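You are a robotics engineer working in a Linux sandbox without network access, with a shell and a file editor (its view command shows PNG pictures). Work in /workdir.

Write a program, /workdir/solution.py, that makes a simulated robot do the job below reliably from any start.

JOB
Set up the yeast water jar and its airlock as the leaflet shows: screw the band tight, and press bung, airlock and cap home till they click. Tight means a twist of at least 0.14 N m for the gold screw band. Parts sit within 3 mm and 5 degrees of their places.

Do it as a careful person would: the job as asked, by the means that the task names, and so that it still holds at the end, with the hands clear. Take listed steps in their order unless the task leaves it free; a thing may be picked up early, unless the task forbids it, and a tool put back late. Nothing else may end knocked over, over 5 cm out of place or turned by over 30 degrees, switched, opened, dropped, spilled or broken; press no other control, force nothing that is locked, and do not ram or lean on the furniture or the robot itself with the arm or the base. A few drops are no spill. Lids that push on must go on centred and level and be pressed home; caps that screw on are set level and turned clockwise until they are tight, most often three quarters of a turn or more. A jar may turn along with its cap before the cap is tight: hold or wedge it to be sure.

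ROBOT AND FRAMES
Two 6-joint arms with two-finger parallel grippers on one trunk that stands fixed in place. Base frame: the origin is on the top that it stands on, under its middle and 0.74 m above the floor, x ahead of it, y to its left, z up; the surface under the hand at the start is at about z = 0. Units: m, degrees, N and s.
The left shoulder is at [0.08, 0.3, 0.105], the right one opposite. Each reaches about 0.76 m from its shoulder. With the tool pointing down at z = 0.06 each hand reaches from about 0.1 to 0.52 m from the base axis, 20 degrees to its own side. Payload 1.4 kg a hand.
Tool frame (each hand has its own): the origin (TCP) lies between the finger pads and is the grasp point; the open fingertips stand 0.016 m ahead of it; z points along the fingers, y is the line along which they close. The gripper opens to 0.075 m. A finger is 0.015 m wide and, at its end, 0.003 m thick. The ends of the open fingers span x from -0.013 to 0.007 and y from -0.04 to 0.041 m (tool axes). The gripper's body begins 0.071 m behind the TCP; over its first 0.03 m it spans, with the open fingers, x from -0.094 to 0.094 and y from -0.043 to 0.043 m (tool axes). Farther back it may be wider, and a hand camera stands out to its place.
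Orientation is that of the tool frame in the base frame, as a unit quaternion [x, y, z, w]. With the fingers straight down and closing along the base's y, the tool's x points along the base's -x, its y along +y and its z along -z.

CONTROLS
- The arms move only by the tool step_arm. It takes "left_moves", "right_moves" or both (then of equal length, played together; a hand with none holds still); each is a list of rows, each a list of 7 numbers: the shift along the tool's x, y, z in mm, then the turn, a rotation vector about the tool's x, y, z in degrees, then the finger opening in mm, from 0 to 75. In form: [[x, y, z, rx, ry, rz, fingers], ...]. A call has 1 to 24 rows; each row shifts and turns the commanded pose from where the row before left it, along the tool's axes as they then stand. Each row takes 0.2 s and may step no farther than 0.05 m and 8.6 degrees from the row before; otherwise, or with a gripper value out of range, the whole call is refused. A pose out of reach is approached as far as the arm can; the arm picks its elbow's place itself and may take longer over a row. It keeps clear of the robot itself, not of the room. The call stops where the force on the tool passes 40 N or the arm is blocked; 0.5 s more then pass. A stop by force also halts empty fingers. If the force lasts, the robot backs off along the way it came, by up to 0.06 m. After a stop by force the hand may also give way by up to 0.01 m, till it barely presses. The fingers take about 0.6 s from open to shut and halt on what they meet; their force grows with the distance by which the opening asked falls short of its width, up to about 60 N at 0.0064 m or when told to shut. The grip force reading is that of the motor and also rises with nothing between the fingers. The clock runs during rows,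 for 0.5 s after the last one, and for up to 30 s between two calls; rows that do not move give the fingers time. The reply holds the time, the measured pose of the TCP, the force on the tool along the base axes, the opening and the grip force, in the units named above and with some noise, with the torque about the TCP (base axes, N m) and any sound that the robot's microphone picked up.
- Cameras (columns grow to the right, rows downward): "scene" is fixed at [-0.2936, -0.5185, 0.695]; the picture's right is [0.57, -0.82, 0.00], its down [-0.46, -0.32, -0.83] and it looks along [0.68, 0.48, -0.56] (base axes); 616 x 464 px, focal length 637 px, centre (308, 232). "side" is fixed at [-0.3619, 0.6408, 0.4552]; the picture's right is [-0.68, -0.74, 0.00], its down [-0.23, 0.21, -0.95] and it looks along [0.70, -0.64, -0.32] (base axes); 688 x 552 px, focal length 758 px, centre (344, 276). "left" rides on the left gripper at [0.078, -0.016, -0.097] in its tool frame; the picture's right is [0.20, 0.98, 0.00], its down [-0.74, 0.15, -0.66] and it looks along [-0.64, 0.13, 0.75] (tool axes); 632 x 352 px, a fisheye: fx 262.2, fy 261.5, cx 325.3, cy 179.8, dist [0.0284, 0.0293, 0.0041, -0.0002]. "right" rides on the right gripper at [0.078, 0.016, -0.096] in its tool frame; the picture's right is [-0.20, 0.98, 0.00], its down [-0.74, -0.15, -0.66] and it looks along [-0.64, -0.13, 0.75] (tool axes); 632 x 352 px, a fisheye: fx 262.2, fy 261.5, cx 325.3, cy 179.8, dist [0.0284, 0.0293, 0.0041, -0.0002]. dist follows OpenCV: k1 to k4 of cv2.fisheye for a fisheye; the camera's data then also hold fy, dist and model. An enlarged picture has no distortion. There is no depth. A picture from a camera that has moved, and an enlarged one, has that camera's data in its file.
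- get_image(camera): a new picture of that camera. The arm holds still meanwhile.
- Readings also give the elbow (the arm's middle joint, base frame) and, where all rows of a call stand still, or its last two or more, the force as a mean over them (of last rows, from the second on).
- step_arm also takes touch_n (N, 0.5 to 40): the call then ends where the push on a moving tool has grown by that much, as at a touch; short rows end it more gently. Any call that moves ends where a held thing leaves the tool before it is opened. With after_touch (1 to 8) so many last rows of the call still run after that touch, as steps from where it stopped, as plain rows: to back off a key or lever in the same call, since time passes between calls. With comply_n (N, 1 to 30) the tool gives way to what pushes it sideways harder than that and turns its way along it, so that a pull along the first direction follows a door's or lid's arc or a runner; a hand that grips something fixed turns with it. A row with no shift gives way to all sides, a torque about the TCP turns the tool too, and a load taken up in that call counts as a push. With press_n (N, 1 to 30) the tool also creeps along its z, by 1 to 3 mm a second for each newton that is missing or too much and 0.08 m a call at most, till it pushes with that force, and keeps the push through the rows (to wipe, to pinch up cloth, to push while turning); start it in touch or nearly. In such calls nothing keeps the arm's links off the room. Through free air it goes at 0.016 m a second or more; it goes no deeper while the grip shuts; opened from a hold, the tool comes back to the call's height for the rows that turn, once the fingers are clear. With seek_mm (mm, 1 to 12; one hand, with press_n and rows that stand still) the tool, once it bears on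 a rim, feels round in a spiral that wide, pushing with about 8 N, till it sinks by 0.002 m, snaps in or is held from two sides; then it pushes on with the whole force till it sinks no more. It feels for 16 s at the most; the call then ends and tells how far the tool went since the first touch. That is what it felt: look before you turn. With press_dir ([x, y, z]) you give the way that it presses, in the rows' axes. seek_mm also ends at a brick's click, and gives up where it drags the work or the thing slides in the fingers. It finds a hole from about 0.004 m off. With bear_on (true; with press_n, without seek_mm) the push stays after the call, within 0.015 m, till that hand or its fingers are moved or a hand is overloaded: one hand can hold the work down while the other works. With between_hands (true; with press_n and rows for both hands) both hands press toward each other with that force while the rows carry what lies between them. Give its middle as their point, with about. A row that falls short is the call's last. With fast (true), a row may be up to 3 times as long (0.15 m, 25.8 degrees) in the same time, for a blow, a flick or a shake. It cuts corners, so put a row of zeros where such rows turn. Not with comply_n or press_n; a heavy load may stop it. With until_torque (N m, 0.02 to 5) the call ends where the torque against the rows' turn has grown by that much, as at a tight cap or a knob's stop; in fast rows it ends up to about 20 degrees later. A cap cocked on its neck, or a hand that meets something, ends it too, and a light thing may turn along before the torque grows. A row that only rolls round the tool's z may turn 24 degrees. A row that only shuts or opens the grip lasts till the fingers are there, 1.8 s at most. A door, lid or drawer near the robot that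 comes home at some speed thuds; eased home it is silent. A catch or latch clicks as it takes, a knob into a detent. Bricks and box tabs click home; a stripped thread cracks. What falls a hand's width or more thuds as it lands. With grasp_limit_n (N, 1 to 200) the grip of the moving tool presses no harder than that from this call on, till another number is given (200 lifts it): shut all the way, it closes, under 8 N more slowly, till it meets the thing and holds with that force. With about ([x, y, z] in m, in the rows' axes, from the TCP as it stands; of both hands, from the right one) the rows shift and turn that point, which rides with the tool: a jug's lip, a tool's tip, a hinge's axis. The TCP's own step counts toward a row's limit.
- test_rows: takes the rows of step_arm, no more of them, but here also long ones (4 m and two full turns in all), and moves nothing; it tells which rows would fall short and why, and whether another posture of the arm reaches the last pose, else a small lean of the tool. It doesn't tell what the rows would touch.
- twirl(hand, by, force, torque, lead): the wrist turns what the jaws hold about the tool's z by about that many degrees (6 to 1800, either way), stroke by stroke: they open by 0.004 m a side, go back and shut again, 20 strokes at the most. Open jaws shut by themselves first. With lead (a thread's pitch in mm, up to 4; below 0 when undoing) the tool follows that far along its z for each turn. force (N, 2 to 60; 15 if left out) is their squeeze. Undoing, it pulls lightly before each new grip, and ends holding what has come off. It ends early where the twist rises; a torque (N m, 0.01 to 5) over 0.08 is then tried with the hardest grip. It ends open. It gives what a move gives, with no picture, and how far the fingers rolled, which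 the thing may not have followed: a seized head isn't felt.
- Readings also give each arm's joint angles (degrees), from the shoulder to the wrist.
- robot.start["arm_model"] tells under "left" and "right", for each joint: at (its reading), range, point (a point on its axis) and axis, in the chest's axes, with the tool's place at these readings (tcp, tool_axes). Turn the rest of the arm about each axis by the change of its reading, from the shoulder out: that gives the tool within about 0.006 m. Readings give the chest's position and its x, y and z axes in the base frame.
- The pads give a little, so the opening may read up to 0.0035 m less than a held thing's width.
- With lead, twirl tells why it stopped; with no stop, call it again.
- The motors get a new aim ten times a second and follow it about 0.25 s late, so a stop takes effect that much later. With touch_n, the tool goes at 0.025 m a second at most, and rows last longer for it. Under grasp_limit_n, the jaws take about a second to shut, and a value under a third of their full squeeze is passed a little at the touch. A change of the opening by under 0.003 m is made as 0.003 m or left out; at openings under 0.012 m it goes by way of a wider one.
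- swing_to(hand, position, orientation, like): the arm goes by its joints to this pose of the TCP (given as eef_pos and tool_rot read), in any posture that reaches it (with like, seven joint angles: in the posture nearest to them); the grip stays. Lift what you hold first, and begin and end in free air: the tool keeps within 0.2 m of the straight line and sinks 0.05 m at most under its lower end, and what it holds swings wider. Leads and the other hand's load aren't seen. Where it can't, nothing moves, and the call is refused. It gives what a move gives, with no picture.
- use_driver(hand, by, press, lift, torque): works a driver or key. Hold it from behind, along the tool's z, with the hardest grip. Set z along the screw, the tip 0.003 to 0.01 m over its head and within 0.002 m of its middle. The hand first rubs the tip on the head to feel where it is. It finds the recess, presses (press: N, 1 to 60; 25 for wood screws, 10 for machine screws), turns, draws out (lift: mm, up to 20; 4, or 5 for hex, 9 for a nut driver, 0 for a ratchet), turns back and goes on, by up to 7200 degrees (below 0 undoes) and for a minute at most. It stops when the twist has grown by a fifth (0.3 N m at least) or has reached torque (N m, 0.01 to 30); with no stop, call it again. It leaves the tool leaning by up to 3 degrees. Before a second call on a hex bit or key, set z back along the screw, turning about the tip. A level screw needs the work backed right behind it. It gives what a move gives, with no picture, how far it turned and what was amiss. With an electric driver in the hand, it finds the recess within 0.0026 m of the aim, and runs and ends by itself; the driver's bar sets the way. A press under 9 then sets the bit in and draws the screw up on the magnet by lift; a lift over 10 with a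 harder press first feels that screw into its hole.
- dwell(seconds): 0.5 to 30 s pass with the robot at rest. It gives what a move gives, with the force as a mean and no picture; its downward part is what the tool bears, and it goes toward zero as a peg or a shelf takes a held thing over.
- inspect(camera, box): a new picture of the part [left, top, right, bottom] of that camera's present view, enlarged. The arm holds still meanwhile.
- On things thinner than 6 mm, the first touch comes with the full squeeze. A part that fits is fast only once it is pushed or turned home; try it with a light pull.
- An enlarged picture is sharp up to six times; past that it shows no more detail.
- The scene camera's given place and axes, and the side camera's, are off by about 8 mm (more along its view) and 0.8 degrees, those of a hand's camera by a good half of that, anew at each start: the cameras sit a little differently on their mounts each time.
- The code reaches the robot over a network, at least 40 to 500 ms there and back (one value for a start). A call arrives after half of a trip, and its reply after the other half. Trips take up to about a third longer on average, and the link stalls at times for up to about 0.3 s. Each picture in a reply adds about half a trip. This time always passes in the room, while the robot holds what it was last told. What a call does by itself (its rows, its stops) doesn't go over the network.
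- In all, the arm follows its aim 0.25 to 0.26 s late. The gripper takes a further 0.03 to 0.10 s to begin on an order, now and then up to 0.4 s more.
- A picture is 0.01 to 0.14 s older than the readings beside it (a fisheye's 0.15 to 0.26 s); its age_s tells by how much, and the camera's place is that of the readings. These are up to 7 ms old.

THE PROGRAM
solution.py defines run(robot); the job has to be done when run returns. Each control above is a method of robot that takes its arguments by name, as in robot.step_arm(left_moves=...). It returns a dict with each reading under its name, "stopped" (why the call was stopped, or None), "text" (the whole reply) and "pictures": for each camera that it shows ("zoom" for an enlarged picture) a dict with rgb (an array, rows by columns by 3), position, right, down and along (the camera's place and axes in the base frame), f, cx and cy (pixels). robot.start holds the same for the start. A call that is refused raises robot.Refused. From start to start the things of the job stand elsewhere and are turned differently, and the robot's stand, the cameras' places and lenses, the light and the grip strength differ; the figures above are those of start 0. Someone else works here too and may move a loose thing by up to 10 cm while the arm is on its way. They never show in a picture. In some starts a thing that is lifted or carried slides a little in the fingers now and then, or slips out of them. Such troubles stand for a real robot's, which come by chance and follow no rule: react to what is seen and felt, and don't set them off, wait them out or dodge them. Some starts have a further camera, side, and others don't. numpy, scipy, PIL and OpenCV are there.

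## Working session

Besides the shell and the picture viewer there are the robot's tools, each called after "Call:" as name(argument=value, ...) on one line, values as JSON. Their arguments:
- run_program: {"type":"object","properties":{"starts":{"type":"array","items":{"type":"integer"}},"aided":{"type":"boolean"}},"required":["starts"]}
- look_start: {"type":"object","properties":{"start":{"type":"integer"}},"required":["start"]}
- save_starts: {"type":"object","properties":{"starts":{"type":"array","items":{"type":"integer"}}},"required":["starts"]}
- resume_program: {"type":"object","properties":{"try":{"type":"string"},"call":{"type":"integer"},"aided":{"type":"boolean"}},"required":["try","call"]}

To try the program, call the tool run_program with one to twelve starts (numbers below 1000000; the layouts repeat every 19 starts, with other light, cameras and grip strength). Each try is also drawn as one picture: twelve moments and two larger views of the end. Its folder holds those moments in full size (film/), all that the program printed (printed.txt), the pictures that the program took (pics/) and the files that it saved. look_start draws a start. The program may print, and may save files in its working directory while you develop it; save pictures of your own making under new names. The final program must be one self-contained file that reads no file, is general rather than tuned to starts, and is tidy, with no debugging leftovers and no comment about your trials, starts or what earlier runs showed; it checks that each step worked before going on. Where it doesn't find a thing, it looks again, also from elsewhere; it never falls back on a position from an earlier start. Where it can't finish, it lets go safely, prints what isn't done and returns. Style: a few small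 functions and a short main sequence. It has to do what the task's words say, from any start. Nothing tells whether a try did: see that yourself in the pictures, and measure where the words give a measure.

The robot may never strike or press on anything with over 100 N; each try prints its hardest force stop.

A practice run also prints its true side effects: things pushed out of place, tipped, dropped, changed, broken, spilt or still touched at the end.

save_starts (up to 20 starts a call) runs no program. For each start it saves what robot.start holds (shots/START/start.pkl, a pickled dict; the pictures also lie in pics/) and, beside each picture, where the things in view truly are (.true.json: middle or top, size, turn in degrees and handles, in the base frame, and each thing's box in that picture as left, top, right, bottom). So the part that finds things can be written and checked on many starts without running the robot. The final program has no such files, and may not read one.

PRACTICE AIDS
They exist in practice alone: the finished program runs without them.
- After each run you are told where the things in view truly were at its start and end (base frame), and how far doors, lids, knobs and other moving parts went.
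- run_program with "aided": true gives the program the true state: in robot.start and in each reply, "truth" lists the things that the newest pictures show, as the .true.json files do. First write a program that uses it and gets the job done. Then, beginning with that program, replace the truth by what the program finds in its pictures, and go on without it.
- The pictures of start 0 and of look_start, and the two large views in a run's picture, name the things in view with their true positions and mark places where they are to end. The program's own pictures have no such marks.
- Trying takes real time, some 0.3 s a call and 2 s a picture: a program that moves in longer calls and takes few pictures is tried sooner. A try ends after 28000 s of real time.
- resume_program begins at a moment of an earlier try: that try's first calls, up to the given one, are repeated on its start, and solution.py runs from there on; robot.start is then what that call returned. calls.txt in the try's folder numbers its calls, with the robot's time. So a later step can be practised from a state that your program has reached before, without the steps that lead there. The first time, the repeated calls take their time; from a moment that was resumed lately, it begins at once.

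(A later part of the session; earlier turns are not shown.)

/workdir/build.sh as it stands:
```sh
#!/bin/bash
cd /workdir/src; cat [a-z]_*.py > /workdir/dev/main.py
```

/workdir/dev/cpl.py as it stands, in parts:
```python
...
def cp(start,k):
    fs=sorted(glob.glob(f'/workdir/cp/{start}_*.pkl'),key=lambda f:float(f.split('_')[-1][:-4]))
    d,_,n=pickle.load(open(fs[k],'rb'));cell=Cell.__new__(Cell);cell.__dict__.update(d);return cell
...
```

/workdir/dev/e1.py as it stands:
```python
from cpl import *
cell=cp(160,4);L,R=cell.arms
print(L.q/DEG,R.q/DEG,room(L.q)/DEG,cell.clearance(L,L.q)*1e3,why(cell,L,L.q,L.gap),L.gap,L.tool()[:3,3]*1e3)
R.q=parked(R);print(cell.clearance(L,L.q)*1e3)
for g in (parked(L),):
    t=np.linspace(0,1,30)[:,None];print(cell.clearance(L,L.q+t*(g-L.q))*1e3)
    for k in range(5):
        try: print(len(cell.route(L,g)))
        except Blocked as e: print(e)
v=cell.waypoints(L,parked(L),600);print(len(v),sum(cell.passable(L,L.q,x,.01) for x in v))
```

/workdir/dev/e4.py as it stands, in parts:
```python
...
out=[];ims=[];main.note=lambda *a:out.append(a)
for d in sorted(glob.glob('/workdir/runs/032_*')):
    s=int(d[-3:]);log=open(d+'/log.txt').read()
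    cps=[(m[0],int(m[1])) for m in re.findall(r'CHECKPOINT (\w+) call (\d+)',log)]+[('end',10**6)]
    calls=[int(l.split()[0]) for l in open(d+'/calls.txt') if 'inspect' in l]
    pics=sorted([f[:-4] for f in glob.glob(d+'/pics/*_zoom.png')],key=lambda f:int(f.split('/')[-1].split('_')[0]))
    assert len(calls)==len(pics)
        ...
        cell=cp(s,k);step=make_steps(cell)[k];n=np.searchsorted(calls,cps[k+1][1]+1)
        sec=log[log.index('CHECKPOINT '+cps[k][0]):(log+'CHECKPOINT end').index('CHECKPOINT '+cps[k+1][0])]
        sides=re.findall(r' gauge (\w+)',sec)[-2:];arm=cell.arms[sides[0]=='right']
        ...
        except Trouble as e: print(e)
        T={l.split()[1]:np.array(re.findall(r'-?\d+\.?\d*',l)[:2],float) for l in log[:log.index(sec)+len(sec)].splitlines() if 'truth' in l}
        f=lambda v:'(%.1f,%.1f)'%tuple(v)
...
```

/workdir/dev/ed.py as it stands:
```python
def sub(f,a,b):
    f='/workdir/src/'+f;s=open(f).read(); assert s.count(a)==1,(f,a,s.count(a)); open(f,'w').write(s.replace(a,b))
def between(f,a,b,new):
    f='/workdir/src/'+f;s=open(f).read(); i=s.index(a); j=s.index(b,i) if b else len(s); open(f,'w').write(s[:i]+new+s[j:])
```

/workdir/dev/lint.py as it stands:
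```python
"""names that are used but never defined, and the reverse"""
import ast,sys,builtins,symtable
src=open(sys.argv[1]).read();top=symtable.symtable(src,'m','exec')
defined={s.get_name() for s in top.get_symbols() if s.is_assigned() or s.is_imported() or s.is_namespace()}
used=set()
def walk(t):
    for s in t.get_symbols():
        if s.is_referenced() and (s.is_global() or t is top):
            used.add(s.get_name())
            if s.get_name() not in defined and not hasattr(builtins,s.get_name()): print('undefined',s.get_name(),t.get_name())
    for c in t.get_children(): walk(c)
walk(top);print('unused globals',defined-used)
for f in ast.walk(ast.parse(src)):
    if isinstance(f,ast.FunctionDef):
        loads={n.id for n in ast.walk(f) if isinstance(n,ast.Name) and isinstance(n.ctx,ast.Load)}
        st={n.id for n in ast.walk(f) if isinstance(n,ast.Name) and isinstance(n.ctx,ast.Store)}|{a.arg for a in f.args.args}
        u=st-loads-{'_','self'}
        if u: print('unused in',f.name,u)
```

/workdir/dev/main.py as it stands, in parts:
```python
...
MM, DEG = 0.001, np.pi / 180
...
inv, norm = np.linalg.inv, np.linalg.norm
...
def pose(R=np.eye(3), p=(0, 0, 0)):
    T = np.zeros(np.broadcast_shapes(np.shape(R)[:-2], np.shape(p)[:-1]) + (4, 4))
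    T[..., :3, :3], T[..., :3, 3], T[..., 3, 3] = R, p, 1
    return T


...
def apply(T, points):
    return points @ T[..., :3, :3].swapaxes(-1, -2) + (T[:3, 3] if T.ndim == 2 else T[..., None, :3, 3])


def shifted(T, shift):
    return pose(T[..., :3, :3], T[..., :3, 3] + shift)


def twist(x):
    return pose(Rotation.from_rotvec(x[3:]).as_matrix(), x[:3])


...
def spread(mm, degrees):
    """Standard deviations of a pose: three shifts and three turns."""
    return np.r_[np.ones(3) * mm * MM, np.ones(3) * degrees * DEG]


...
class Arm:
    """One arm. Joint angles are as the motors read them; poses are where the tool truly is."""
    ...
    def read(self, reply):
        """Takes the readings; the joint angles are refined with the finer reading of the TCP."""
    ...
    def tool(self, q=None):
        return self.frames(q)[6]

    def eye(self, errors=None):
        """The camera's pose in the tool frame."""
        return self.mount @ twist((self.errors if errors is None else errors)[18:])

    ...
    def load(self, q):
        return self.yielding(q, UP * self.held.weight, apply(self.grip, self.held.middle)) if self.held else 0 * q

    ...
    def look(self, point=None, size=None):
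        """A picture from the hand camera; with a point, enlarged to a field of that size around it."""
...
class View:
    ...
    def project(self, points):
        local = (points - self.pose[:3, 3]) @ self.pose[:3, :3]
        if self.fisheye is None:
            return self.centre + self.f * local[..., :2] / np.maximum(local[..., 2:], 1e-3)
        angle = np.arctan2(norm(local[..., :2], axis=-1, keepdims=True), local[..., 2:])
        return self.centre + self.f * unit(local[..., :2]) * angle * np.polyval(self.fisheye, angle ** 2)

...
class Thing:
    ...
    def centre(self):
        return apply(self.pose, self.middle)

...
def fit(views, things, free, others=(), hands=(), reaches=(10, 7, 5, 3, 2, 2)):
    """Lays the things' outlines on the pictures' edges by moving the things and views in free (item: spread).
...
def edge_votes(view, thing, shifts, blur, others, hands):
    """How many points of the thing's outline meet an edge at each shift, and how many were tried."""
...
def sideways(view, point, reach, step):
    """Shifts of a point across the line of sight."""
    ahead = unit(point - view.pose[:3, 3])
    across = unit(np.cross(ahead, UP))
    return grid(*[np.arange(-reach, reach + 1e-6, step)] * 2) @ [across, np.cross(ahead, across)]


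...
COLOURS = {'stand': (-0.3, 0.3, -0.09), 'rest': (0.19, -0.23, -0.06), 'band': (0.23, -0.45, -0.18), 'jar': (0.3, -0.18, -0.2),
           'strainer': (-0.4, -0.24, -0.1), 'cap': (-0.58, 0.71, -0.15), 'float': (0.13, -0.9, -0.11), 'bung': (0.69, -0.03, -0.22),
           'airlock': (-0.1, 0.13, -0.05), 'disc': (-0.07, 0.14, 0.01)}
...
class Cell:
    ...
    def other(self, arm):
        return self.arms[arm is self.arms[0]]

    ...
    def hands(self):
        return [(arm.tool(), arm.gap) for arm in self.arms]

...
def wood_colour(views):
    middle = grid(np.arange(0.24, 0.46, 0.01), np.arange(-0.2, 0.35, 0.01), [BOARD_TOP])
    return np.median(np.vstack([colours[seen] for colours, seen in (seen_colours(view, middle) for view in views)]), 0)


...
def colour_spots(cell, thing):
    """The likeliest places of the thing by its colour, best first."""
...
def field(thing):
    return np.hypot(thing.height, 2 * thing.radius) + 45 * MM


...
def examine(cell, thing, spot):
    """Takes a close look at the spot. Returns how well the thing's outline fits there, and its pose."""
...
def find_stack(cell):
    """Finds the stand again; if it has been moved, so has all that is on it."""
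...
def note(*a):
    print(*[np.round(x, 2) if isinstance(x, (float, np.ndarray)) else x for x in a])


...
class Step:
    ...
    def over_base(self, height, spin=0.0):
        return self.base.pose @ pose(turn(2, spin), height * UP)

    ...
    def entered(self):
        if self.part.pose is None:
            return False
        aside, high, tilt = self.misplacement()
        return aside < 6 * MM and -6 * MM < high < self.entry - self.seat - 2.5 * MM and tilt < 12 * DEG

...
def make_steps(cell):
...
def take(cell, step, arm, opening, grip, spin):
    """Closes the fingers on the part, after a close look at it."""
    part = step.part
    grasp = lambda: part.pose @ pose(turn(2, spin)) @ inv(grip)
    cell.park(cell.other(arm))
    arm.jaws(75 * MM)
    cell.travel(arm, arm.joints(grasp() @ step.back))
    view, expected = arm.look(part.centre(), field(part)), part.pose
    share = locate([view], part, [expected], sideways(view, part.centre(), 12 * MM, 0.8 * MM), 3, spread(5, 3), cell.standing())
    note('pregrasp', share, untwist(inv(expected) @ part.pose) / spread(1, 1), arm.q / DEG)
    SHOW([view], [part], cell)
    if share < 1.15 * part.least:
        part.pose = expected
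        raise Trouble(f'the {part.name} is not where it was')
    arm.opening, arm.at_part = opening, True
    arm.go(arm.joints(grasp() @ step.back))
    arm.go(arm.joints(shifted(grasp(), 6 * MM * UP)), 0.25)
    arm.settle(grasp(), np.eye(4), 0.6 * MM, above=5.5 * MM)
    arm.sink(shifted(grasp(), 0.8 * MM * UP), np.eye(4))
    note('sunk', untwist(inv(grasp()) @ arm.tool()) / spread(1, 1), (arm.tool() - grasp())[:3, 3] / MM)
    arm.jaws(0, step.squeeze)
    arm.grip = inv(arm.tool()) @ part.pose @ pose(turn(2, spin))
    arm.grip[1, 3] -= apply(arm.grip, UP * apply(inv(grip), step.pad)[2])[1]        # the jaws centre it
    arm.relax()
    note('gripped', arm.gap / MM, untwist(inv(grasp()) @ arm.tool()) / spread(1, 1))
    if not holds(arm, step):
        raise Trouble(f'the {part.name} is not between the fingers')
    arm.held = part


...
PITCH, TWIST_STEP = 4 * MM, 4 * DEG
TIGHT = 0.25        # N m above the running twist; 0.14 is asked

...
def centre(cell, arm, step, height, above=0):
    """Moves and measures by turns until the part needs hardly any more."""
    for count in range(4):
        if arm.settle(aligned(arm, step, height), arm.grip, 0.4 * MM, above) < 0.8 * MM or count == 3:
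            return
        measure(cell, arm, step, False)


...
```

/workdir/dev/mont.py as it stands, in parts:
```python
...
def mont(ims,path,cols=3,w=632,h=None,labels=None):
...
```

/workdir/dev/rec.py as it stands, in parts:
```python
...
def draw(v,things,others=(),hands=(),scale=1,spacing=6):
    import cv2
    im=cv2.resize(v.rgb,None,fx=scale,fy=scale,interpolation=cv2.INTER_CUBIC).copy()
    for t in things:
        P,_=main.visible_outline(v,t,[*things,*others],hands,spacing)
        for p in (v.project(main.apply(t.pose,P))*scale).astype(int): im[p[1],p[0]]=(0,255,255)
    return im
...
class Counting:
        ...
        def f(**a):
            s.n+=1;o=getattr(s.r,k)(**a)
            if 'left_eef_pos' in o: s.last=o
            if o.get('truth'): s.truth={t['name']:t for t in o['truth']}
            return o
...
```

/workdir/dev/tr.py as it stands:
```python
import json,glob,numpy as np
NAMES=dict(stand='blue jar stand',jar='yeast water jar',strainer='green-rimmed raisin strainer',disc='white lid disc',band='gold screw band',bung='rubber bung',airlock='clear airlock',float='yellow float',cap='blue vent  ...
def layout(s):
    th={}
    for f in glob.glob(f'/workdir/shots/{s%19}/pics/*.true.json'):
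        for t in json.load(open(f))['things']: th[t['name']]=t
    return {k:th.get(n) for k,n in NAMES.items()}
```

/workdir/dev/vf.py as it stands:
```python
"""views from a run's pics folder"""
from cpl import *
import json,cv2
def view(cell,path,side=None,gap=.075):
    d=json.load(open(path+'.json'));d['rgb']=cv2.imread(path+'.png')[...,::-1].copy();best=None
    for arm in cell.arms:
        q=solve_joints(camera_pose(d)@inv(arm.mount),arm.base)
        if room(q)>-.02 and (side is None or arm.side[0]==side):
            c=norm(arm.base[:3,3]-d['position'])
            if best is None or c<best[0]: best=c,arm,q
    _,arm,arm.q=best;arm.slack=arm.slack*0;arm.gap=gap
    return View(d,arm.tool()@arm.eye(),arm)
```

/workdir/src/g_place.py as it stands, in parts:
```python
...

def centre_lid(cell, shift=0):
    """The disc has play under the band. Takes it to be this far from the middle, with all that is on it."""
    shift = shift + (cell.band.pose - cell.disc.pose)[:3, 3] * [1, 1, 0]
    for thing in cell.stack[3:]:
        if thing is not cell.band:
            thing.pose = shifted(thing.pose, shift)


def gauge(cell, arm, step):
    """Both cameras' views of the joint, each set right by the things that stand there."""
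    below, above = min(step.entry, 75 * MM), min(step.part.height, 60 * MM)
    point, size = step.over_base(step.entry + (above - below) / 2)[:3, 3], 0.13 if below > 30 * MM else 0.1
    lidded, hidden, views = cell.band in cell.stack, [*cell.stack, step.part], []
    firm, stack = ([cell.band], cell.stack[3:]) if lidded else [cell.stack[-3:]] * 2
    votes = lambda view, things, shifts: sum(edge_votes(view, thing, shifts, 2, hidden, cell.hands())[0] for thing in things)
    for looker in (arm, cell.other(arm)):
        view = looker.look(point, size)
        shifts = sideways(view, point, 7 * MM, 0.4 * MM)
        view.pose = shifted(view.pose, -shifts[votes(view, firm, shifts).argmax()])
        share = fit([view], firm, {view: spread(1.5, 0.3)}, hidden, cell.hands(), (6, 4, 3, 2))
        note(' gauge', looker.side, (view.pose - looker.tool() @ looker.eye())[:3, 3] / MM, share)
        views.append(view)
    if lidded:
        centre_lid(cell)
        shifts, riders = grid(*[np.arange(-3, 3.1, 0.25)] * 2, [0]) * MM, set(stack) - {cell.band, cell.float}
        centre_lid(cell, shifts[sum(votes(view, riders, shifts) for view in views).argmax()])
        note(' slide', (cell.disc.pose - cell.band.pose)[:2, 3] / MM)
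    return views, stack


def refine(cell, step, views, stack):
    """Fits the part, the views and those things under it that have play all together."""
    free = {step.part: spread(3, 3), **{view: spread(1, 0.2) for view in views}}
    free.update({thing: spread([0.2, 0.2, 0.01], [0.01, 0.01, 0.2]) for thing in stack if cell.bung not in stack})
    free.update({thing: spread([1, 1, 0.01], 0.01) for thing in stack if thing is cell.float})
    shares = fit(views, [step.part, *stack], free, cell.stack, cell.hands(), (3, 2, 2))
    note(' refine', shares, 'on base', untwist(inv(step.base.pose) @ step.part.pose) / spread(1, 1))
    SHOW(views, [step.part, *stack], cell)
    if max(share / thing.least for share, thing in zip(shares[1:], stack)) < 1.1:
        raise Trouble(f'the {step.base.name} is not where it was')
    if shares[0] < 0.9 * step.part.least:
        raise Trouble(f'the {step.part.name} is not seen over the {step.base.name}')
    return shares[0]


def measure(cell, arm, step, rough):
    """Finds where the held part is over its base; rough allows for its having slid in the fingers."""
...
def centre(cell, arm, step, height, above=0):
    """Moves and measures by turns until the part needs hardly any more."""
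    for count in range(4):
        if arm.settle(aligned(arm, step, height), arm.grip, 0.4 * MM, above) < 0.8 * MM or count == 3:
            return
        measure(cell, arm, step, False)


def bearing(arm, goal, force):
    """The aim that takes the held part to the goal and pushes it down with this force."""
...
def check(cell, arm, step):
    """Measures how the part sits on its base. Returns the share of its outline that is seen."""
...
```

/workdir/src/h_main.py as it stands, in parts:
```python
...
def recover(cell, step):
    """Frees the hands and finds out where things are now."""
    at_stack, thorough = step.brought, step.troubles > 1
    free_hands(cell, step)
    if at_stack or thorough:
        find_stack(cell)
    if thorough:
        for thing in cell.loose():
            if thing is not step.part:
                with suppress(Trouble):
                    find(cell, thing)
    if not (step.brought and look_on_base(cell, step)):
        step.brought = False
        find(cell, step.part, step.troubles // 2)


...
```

View /tmp/m.png

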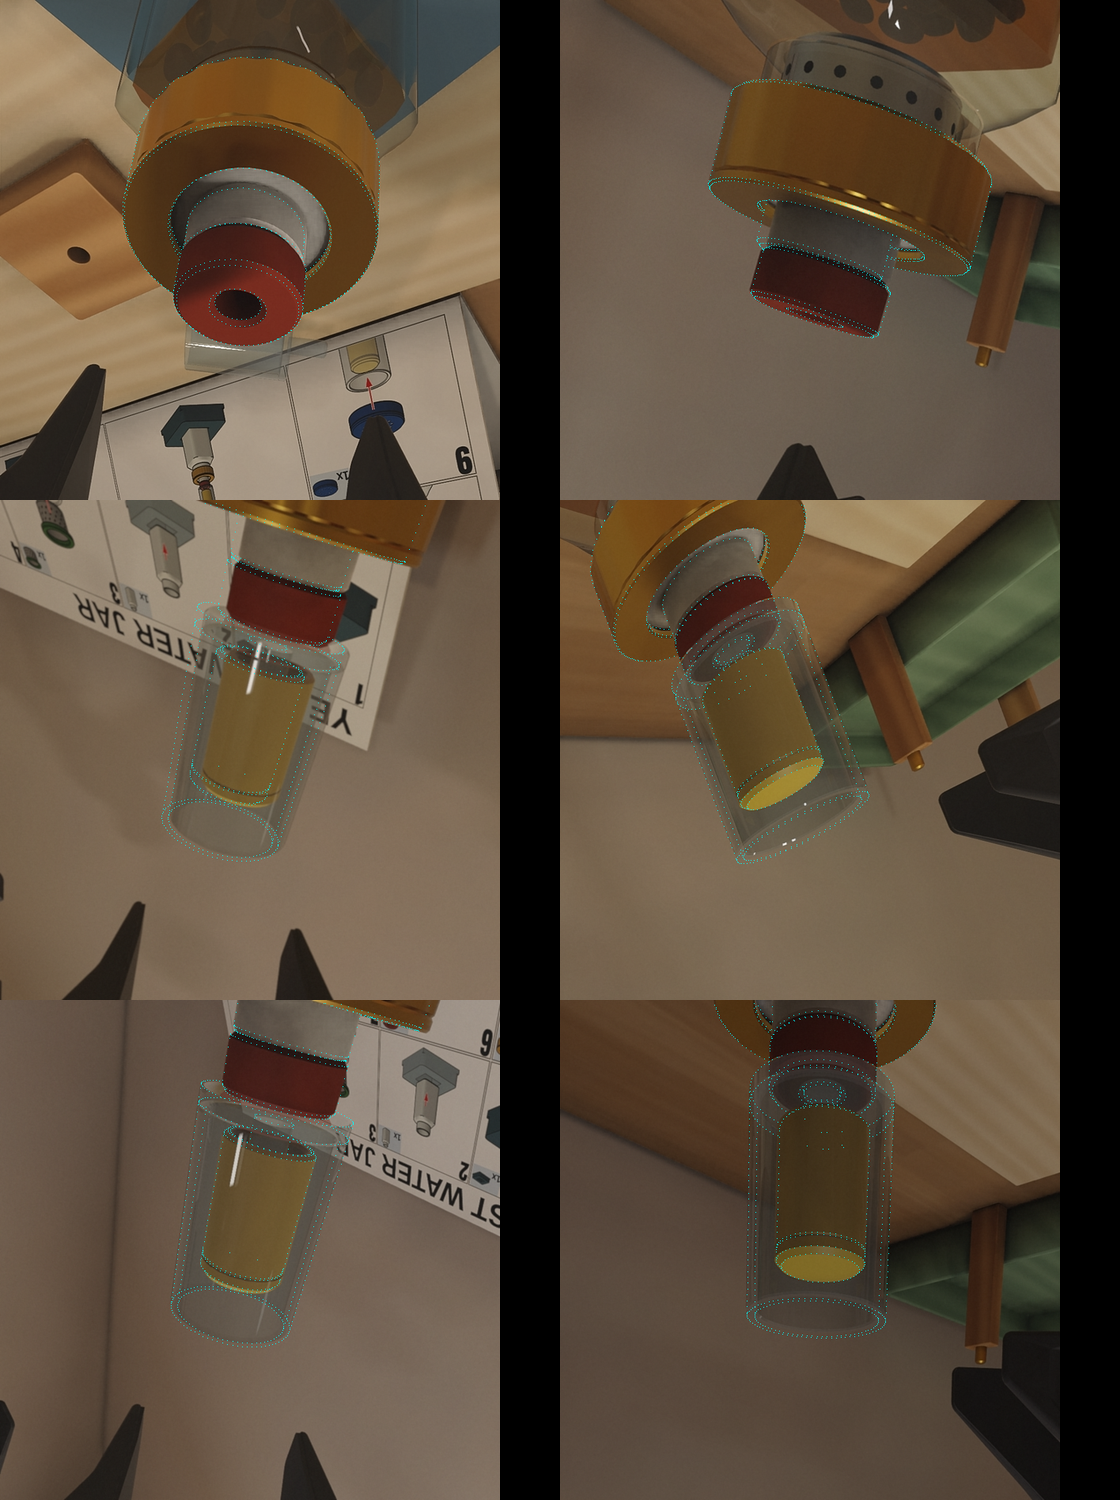

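```bash
cd /workdir/dev; python3 - <<'EOF'
from ed import *
between('g_place.py','def centre_lid(','def refine(','''def gauge(cell, arm, step):
    """Both cameras' views of the joint, each set right by the things that stand there, and those of them that count."""
    below, above = min(step.entry, 75 * MM), min(step.part.height, 60 * MM)
    point, size = step.over_base(step.entry + (above - below) / 2)[:3, 3], 0.13 if below > 30 * MM else 0.1
    near, firm, hidden, views = cell.stack[-3:], cell.stack[-3:], [*cell.stack, step.part], []
    if cell.bung in cell.stack:         # the disc, with all that is pressed into it, has play under the band
        near, firm = cell.stack[3:], [thing for thing in cell.stack[3:] if thing not in (cell.band, cell.float)]
    for looker in (arm, cell.other(arm)):
        view = looker.look(point, size)
        for things, reach in [(near, 7 * MM), (firm, 3 * MM)]:
            shifts = sideways(view, point, reach, reach / 18)
            votes = sum(edge_votes(view, thing, shifts, 2, hidden, cell.hands())[0] for thing in things)
            view.pose = shifted(view.pose, -shifts[votes.argmax()])
        share = fit([view], firm, {view: spread(1.5, 0.3)}, hidden, cell.hands(), (6, 4, 3, 2))
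        note(' gauge', looker.side, (view.pose - looker.tool() @ looker.eye())[:3, 3] / MM, share)
        views.append(view)
    return views, firm


''')
sub('g_place.py','''    free.update({thing: spread([1, 1, 0.01], 0.01) for thing in stack if thing is cell.float})
''','')
sub('h_main.py','''        centre_lid(cell)
''','')
EOF
cd ..; ./build.sh; cat > dev/e5.py <<'EOF'
"""replays all measurements of a batch"""
from vf import *
import re,rec
main.SHOW=lambda *a:0
out=[];ims=[];main.note=lambda *a:out.append(a)
nums=lambda t:np.array(re.findall(r'-?\d+\.?\d*',t),float)
def setview(cell,p,sd,gap):
    v=view(cell,p,sd[0],gap);return v
for d in sorted(glob.glob('/workdir/runs/032_*'))[int(sys.argv[1])::2]:
    s=int(d[-3:]);log=open(d+'/log.txt').read()
    if s==160: continue
    cps=[(m[0],int(m[1])) for m in re.findall(r'CHECKPOINT (\w+) call (\d+)',log)]+[('end',10**6)]
    calls=[int(l.split()[0]) for l in open(d+'/calls.txt') if 'inspect' in l]
    pics=sorted([f[:-4] for f in glob.glob(d+'/pics/*_zoom.png')],key=lambda f:int(f.split('/')[-1].split('_')[0]))
    for k in range(5,8):
        sec=log[log.index('CHECKPOINT '+cps[k][0]):(log+'CHECKPOINT end').index('CHECKPOINT '+cps[k+1][0])]
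        n=np.searchsorted(calls,cps[k][1]+1);cell=cp(s,k);step=make_steps(cell)[k];sides=[];L=sec.splitlines();print(s,step.part.name[:3],end=' ')
        for i,l in enumerate(L):
            if l.startswith(('pregrasp','spot')): n+=1
            if l.startswith(' gauge'): sides.append((l.split()[1],pics[n]));n+=1
            if l.startswith(' refine'):
                old=nums(l.split('on base')[1]);held=L[i+2].startswith(' measure');arm=cell.arms[sides[-2][0]=='right']
                V={sd:setview(cell,p,sd,.075 if sd!=arm.side else step.width-.001 if held else min(.075,step.width+.016)) for sd,p in sides[-2:]}
                Arm.look=lambda a,*x:V[a.side]
                step.part.pose=step.base.pose@twist(old*spread(1,1));out.clear();arm.grip=inv(arm.tool())@step.part.pose
                try: measure(cell,arm,step,False) if held else check(cell,arm,step)
                except Trouble as e: print('!!!',e)
                r=[a for a in out if a[0]==' refine'][0]
                print('%s(%.1f,%.1f) %.2f/%.1f|'%('d' if held else 'C',*(r[3][:2]-old[:2]*held),r[1][0],max(a/t.least for a,t in zip(r[1][1:],(cell.disc,cell.bung,cell.airlock)))),end=' ')
                if f'{s}:{k}:{len(sides)//2}' in sys.argv: ims+=[rec.draw(v,[*cell.stack[3:],step.part],cell.stack,cell.hands()) for v in V.values()]
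        print(flush=True)
if ims:
    from mont import mont;mont(ims,'/tmp/m.png',cols=2,w=560,h=500)
EOF
cd dev; export OMP_NUM_THREADS=1 OPENBLAS_NUM_THREADS=1; (timeout 560 python3 e5.py 0 > /tmp/a.txt 2>&1 &) ; timeout 560 python3 e5.py 1 > /tmp/b.txt 2>&1; sleep 30; cat /tmp/a.txt /tmp/b.txt
```

```text
152 air d(0.4,-0.1) 0.37/1.2| d(0.9,0.5) 0.42/1.3| d(1.2,0.4) 0.41/1.4| d(1.2,0.3) 0.38/1.5| !!! the bung is not where it was
d(0.8,-1.0) 0.44/1.0| C(0.3,-0.2) 0.56/1.2| C(0.3,-0.1) 0.49/1.7| 
152 flo d(0.7,0.4) 0.76/1.8| d(-0.6,0.2) 0.60/1.8| d(0.3,0.2) 0.71/1.5| d(0.2,-0.2) 0.56/1.8| d(0.0,0.2) 0.56/1.8| d(0.4,-0.4) 0.56/1.8| C(0.4,-0.3) 0.49/1.8| 
152 cap d(1.0,-0.1) 0.59/1.6| d(1.1,-0.1) 0.61/1.7| d(0.1,-0.0) 0.75/1.8| C(0.0,0.1) 0.79/1.7| 
156 air d(0.3,0.0) 0.44/1.7| d(0.2,-0.0) 0.43/1.8| d(-0.2,-0.4) 0.37/1.8| C(0.2,-0.0) 0.36/1.9| C(0.2,0.4) 0.42/1.4| 
156 flo d(0.0,0.3) 0.56/1.8| d(1.8,0.6) 0.50/1.8| d(0.1,0.4) 0.54/1.8| d(0.0,0.6) 0.48/1.7| d(2.9,-0.4) 0.63/1.7| d(2.4,0.2) 0.61/1.7| d(2.2,0.9) 0.60/1.7| d(2.2,-0.4) 0.63/1.6| C(2.4,0.4) 0.56/1.6| 
156 cap d(1.9,-0.1) 0.71/1.5| d(1.5,-0.1) 0.73/1.9| d(1.4,-0.1) 0.70/1.8| d(0.0,0.7) 0.72/2.0| C(0.1,0.0) 0.74/1.8| 
161 air d(0.3,0.2) 0.38/1.5| d(-0.1,0.1) 0.44/1.6| d(-0.2,0.1) 0.44/1.7| d(-0.1,0.2) 0.41/1.8| d(0.8,0.5) 0.40/1.7| C(-0.8,-1.9) 0.34/1.8| C(-0.1,0.7) 0.40/1.4| 
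161 flo d(0.4,0.4) 0.52/1.5| d(1.2,0.0) 0.59/1.7| d(0.8,0.1) 0.67/1.4| d(1.1,0.3) 0.73/1.7| d(1.4,0.4) 0.73/1.6| d(1.1,0.3) 0.74/1.7| d(1.1,0.3) 0.76/1.6| C(0.7,0.4) 0.58/1.5| 
161 cap d(1.1,0.2) 0.81/1.4| d(1.0,0.4) 0.69/1.7| d(-0.0,0.1) 0.76/1.8| C(0.0,0.2) 0.77/1.9| 
163 air d(0.0,-0.1) 0.38/1.2| d(-0.1,-0.0) 0.43/1.2| d(-0.1,-0.0) 0.42/1.3| d(-0.2,0.4) 0.41/1.2| C(0.1,0.2) 0.52/1.3| 
163 flo d(0.0,0.4) 0.84/1.6| d(-0.3,0.6) 0.69/1.8| d(0.1,0.2) 0.82/1.7| d(0.1,0.1) 0.81/1.6| d(0.1,0.2) 0.79/1.6| C(0.6,0.9) 0.68/1.4| 
163 cap d(0.2,-0.1) 0.56/1.5| d(-0.2,-0.2) 0.61/1.8| d(0.1,-0.0) 0.63/1.8| d(0.0,-0.5) 0.71/1.8| d(0.2,-0.2) 0.76/2.1| C(-0.1,0.0) 0.75/2.5| 
165 air d(-0.7,0.3) 0.35/1.4| d(-1.3,0.4) 0.40/1.7| d(-1.1,0.4) 0.39/1.4| d(-1.0,0.1) 0.39/1.2| C(-0.1,0.3) 0.45/1.2| 
165 flo d(0.1,-0.2) 0.82/1.3| d(-0.7,0.5) 0.79/1.3| d(-0.5,0.3) 0.80/1.3| d(-0.0,0.2) 0.77/1.4| d(-0.1,0.0) 0.74/1.4| C(-0.3,0.0) 0.78/1.3| 
165 cap d(0.1,0.0) 0.70/1.5| d(0.0,-0.1) 0.48/1.6| d(0.2,0.5) 0.49/1.6| d(0.2,0.2) 0.70/1.9| C(0.1,0.1) 0.71/1.7| 
168 air d(0.3,0.2) 0.44/1.6| d(0.3,-0.5) 0.41/1.5| d(0.3,-0.6) 0.42/1.4| d(0.9,-2.2) 0.40/1.3| C(1.0,0.4) 0.50/1.3| C(0.1,-0.2) 0.42/1.3| 
168 flo d(1.9,0.5) 0.51/1.9| d(1.7,-0.1) 0.47/1.3| d(2.0,0.5) 0.53/1.8| d(1.5,0.4) 0.51/1.7| d(1.8,0.1) 0.52/1.6| d(1.1,0.1) 0.45/1.6| d(2.3,0.4) 0.51/1.5| C(0.3,0.4) 0.52/1.5| 
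153 air d(-0.9,-0.3) 0.44/1.3| d(-1.3,-0.1) 0.43/1.6| d(-1.2,-0.1) 0.43/1.7| d(-1.2,-0.1) 0.43/1.8| d(-0.4,-0.5) 0.44/1.3| C(-0.0,0.2) 0.49/1.8| 
153 flo d(0.0,0.2) 0.61/1.7| d(-0.1,0.1) 0.65/1.7| d(0.0,0.2) 0.61/1.6| d(-0.0,0.2) 0.61/1.6| d(0.5,0.5) 0.43/1.7| d(0.2,0.2) 0.58/1.6| d(0.1,0.6) 0.58/1.7| d(0.1,0.4) 0.58/1.6| C(-0.6,-0.5) 0.67/1.4| 
153 cap d(-0.1,0.8) 0.52/1.7| d(-0.2,0.3) 0.57/1.7| d(0.3,-0.7) 0.75/2.1| C(-0.2,-0.1) 0.72/1.9| 
162 air d(0.1,0.1) 0.45/1.5| d(-0.1,-0.0) 0.44/1.6| d(-0.1,0.1) 0.43/1.6| d(-0.2,-0.0) 0.45/1.6| d(0.0,-0.7) 0.42/1.8| C(-2.2,-0.5) 0.32/1.6| C(0.8,-0.7) 0.37/1.4| 
162 flo d(-0.3,0.8) 0.57/1.2| d(0.0,0.2) 0.62/1.2| d(0.0,-0.1) 0.62/1.3| d(-0.0,0.6) 0.53/1.3| d(-0.0,-0.1) 0.45/1.5| d(0.1,0.0) 0.53/1.5| d(0.1,-0.0) 0.51/1.6| d(0.0,0.2) 0.43/1.5| C(-0.5,-0.5) 0.50/1.3| 
162 cap d(-0.1,0.4) 0.58/1.8| d(-0.0,-0.0) 0.60/1.6| d(0.0,0.0) 0.58/1.6| d(0.4,-0.8) 0.68/1.8| C(0.2,0.2) 0.75/2.0| 
164 air d(-0.1,-0.0) 0.51/1.4| d(0.5,0.6) 0.49/1.5| d(1.1,-0.2) 0.50/1.5| C(0.4,0.3) 0.53/1.4| 
164 flo d(-0.1,-0.5) 0.73/1.8| d(-0.5,-0.5) 0.77/1.8| d(0.4,0.2) 0.73/1.8| d(-0.2,-0.2) 0.71/1.8| d(0.3,-0.0) 0.79/1.8| d(0.2,0.1) 0.80/1.9| d(0.1,-0.5) 0.77/1.8| d(0.0,-0.4) 0.81/1.9| C(-0.3,-0.9) 0.63/1.6| 
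164 cap d(-0.1,0.4) 0.54/1.9| d(-0.2,-0.1) 0.56/1.8| d(0.3,-0.1) 0.57/1.8| d(0.3,-0.5) 0.71/1.8| d(-0.1,0.5) 0.71/2.1| C(-0.3,-0.1) 0.74/2.3| 
167 air d(-0.7,1.8) 0.28/1.4| d(-1.4,-0.1) 0.38/1.2| d(-1.2,-0.1) 0.33/1.2| d(-1.1,-0.1) 0.39/1.2| d(-0.8,-1.1) 0.35/1.3| C(-0.2,0.1) 0.47/1.4| 
167 flo d(0.2,0.5) 0.64/1.7| d(-0.3,0.5) 0.51/1.5| d(-0.3,-0.1) 0.52/1.7| d(0.1,-0.2) 0.51/1.7| C(-0.6,-0.2) 0.44/1.7| 
167 cap d(-0.1,0.4) 0.65/1.7| d(0.3,0.3) 0.67/1.5| d(0.5,-0.3) 0.82/1.7| C(-0.1,0.0) 0.72/2.1| 
170 air d(0.0,0.1) 0.43/2.0| d(0.2,0.2) 0.43/1.9| d(0.2,0.2) 0.45/2.0| d(0.9,-0.2) 0.44/1.9| C(0.4,0.2) 0.41/2.3| C(0.1,-0.4) 0.42/1.4| 
170 flo d(1.3,0.1) 0.53/1.8| d(-0.0,0.1) 0.47/2.0| d(-0.4,0.1) 0.43/2.0| d(-0.3,0.1) 0.41/2.0| d(-0.3,-0.0) 0.49/1.7| d(-0.6,0.0) 0.47/1.7| d(0.1,-0.2) 0.49/1.7| d(0.3,0.1) 0.46/1.7| C(-0.9,-0.0) 0.52/1.6| 
170 cap d(-0.1,-0.0) 0.79/1.4| d(-0.2,0.4) 0.80/1.7| d(0.1,-0.8) 0.65/2.0| C(0.1,0.0) 0.70/1.8| 
```

```bash
cd /workdir/dev; python3 - <<'EOF'
from ed import *
sub('g_place.py','''zip(shares[1:], stack)) < 1.1:''','''zip(shares[1:], stack)) < 0.9:''')
sub('g_place.py','''        measure(cell, arm, step, False)
        if step.entered():
            return
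''','''        hanging = arm.grip
        measure(cell, arm, step, False)
        if step.entered():
            if step.push:               # it is to be pressed home where it hung, not where it has dragged its base
                drag = arm.tool()[:2, :3] @ (apply(arm.grip @ inv(hanging), step.pad) - step.pad)
                arm.grip = shifted(arm.grip, -np.clip(drag, -1.5 * MM, 1.5 * MM) @ arm.tool()[:2, :3])
            return
''')
sub('h_main.py','''    if at_stack or thorough:
        find_stack(cell)
''','''    if at_stack or thorough:
        with suppress(Trouble):
            find_stack(cell)
''')
EOF
cd ..; ./build.sh; cd dev; python3 e1.py | tail -7; cat > snd.py <<'EOF'
import sys,glob,pickle,re
for d in sorted(glob.glob(f'/workdir/runs/{sys.argv[1]}_*')):
    S=pickle.load(open(d+'/sent.pkl','rb'));o=[]
    for s in S:
        for l in s['text'].splitlines():
            if l.startswith('heard'): o.append('%s@%s/%s'%(l[6:40].strip(),s['held'],s['by'][1]))
        if s['stop']: o.append('STOP %s@%s'%(s['stop'][:40],s['by']))
    tw=re.findall(r'twists (\d+) \[([^\]]*)\] (\S+)',open(d+'/log.txt').read())
    print(d[-3:],[(t[0],' '.join(t[1].split()[-5:]),t[2]) for t in tw],o)
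EOF
python3 snd.py 032 | cut -c1-420
```

```text
[  6.2   5.1   5.3   6.9  11.9  15.8  19.7  26.   34.7  40.6  49.6  55.7  64.   72.5  78.4  86.2  94.  103.1 102.8  99.2  95.8  92.6  89.8  87.2  84.9  83.   81.4  80.2  79.3  78.8]
1
1
1
1
1
285 0
152 [('138', '28 24 30 26 51', '-2.46')] ['snap@bung/work', 'snap@airlock/work', 'snap@cap/work']
153 [('139', '28 31 30 23 75', '-6.97')] ['snap@bung/work', 'snap@airlock/work', 'snap@cap/work']
156 [('137', '23 26 30 23 59', '-8.83')] ['snap@bung/work', 'snap@airlock/work', 'snap@cap/work']
160 [('136', '22 24 30 28 77', '-9.43')] []
161 [('137', '18 24 28 28 60', '-5.61')] ['snap@bung/work', 'snap@airlock/work', 'snap@cap/work']
162 [('138', '19 23 30 31 55', '-3.96')] ['snap@bung/work', 'snap@airlock/work', 'snap@cap/work']
163 [('137', '20 24 22 25 37', '-8.35')] ['snap@bung/work', 'snap@airlock/work', 'snap@cap/work']
164 [('137', '22 25 28 30 64', '-7.82')] ['snap@bung/work', 'snap@airlock/work', 'snap@cap/work']
165 [('139', '26 26 32 28 63', '-7.56')] ['snap@bung/work', 'snap@airlock/work', 'snap@cap/work']
167 [('135', '15 21 21 26 32', '-9.48')] ['snap@bung/work', 'snap@airlock/work', 'snap@cap/work']
168 [('136', '17 23 31 27 51', '-11.53')] ['snap@bung/work', 'snap@airlock/work', 'snap@cap/work']
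170 [('137', '21 20 30 28 56', '-9.93')] ['snap@bung/work', 'snap@airlock/work', 'snap@cap/work']
```

```bash
cd /workdir/dev; python3 - <<'EOF'
from ed import *
sub('g_place.py','TIGHT = 0.25 ','TIGHT = 0.28 ')
EOF
cd ..; ./build.sh; python3 dev/lint.py dev/main.py; cd dev; export OMP_NUM_THREADS=1 OPENBLAS_NUM_THREADS=1; (timeout 550 python3 t5.py 8 17 > /tmp/a.txt 2>&1 &) ; timeout 550 python3 t5.py 2 7 ; cat /tmp/a.txt; cat > e6.py <<'EOF'
"""replays examine on recorded survey views"""
import sys,glob;sys.path.insert(0,'/workdir/dev')
from rec import *
from main import *
for d in ['/workdir/runs/032_start152','/workdir/runs/032_start170']:
    cell,V,D=load(d)
    for a in cell.arms: a.wood=wood_colour([v for v in V if v.arm is a and v.fisheye is not None][:4])
    cell.views=[v for v in V if v.fisheye is not None]
    Z=[v for v in V if v.fisheye is None]
    for n in COLOURS:
        t=cell.things[n];T=t.pose;c=t.centre()
        vs=[v for v in Z if norm(v.project(c)/v.size-.5)<.2]
        v=min(vs,key=lambda v:abs(v.size[0]/v.f[0]*norm(v.pose[:3,3]-c)-field(t)-.015));main.close_view=lambda *a:v
        t.pose=None;sp=colour_spots(cell,t);print([(p[:2]*1e3).astype(int).tolist() for p in sp],end=' ');examine(cell,t,c*[1,1,0]+([.02,-.02,0] if n=='stand' else 0));t.pose=T
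EOF
python3 e6.py
```

```text
unused globals {'run'}
2: ov92|air 7 r70 o54 h52 a0|ov161|air 3 l40 o54 h67 a0|ov111|cap 5 l40 |ov111|  16 418
7: ov91|air 7 r75 o54 h52 a0|ov150|air 3 l40 o54 h67 a0|ov106|cap 4 r40 |ov108|  16 409
8: ov64|air 7 l80 o54 h52 a0|ov146|air 3 l40 o54 h67 a0|ov99|cap 4 l40 |ov97|  17 448
[[310, 34]] spot stand [348.54  14.82] [0.88]
[[406, -97], [346, 494]] spot rest [401.56 -98.88] [0.85]
[[390, 274]] spot band [381.22 276.01] [0.67 0.26 0.36]
[[418, 186], [130, -341]] spot jar [438.33 185.44] [0.59]
[[218, 234]] spot strainer [220.72 232.42] [0.75 0.27 0.16]
[[334, -233]] spot cap [ 334.73 -233.79] [0.72 0.44 0.44]
[[246, -185]] spot float [ 241.59 -190.08] [0.83 0.42 0.43]
[[206, 74]] spot bung [205.68  72.37] [0.61 0.31 0.36 0.28]
[[334, -157]] spot airlock [ 335.4  -156.78] [0.28 0.5  0.41 0.27]
[[298, 326], [510, -345], [514, -233], [514, -101]] spot disc [ 515.29 -367.05] [0.26 0.3  0.35 0.2 ]
[[266, 14]] spot stand [304.1   -4.14] [0.9]
[[362, -145]] spot rest [ 360.47 -143.3 ] [0.85]
[[394, 286]] spot band [383.84 284.93] [0.67 0.2  0.25]
[[438, 46]] spot jar [432.29  52.28] [0.47]
[[158, 214]] spot strainer [158.41 208.41] [0.72 0.28 0.24]
[[302, -241]] spot cap [ 302.27 -243.46] [0.73 0.3  0.4 ]
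[[130, -1], [126, 38]] spot float [127.72  16.7 ] [0.18 0.69 0.12]
[[222, -113]] spot bung [ 221.34 -111.57] [0.66 0.37 0.37 0.22]
[[434, -273], [462, -381], [458, -141]] spot airlock [ 439.56 -280.55] [0.15 0.48 0.24 0.12]
[[254, 282], [490, -397]] spot disc [260.11 282.37] [0.84 0.27 0.27 0.31]
```

```bash
cd /workdir; cp dev/main.py dev/main_033.py; cp dev/wrapper.py solution.py
```

```text
(no output)
```

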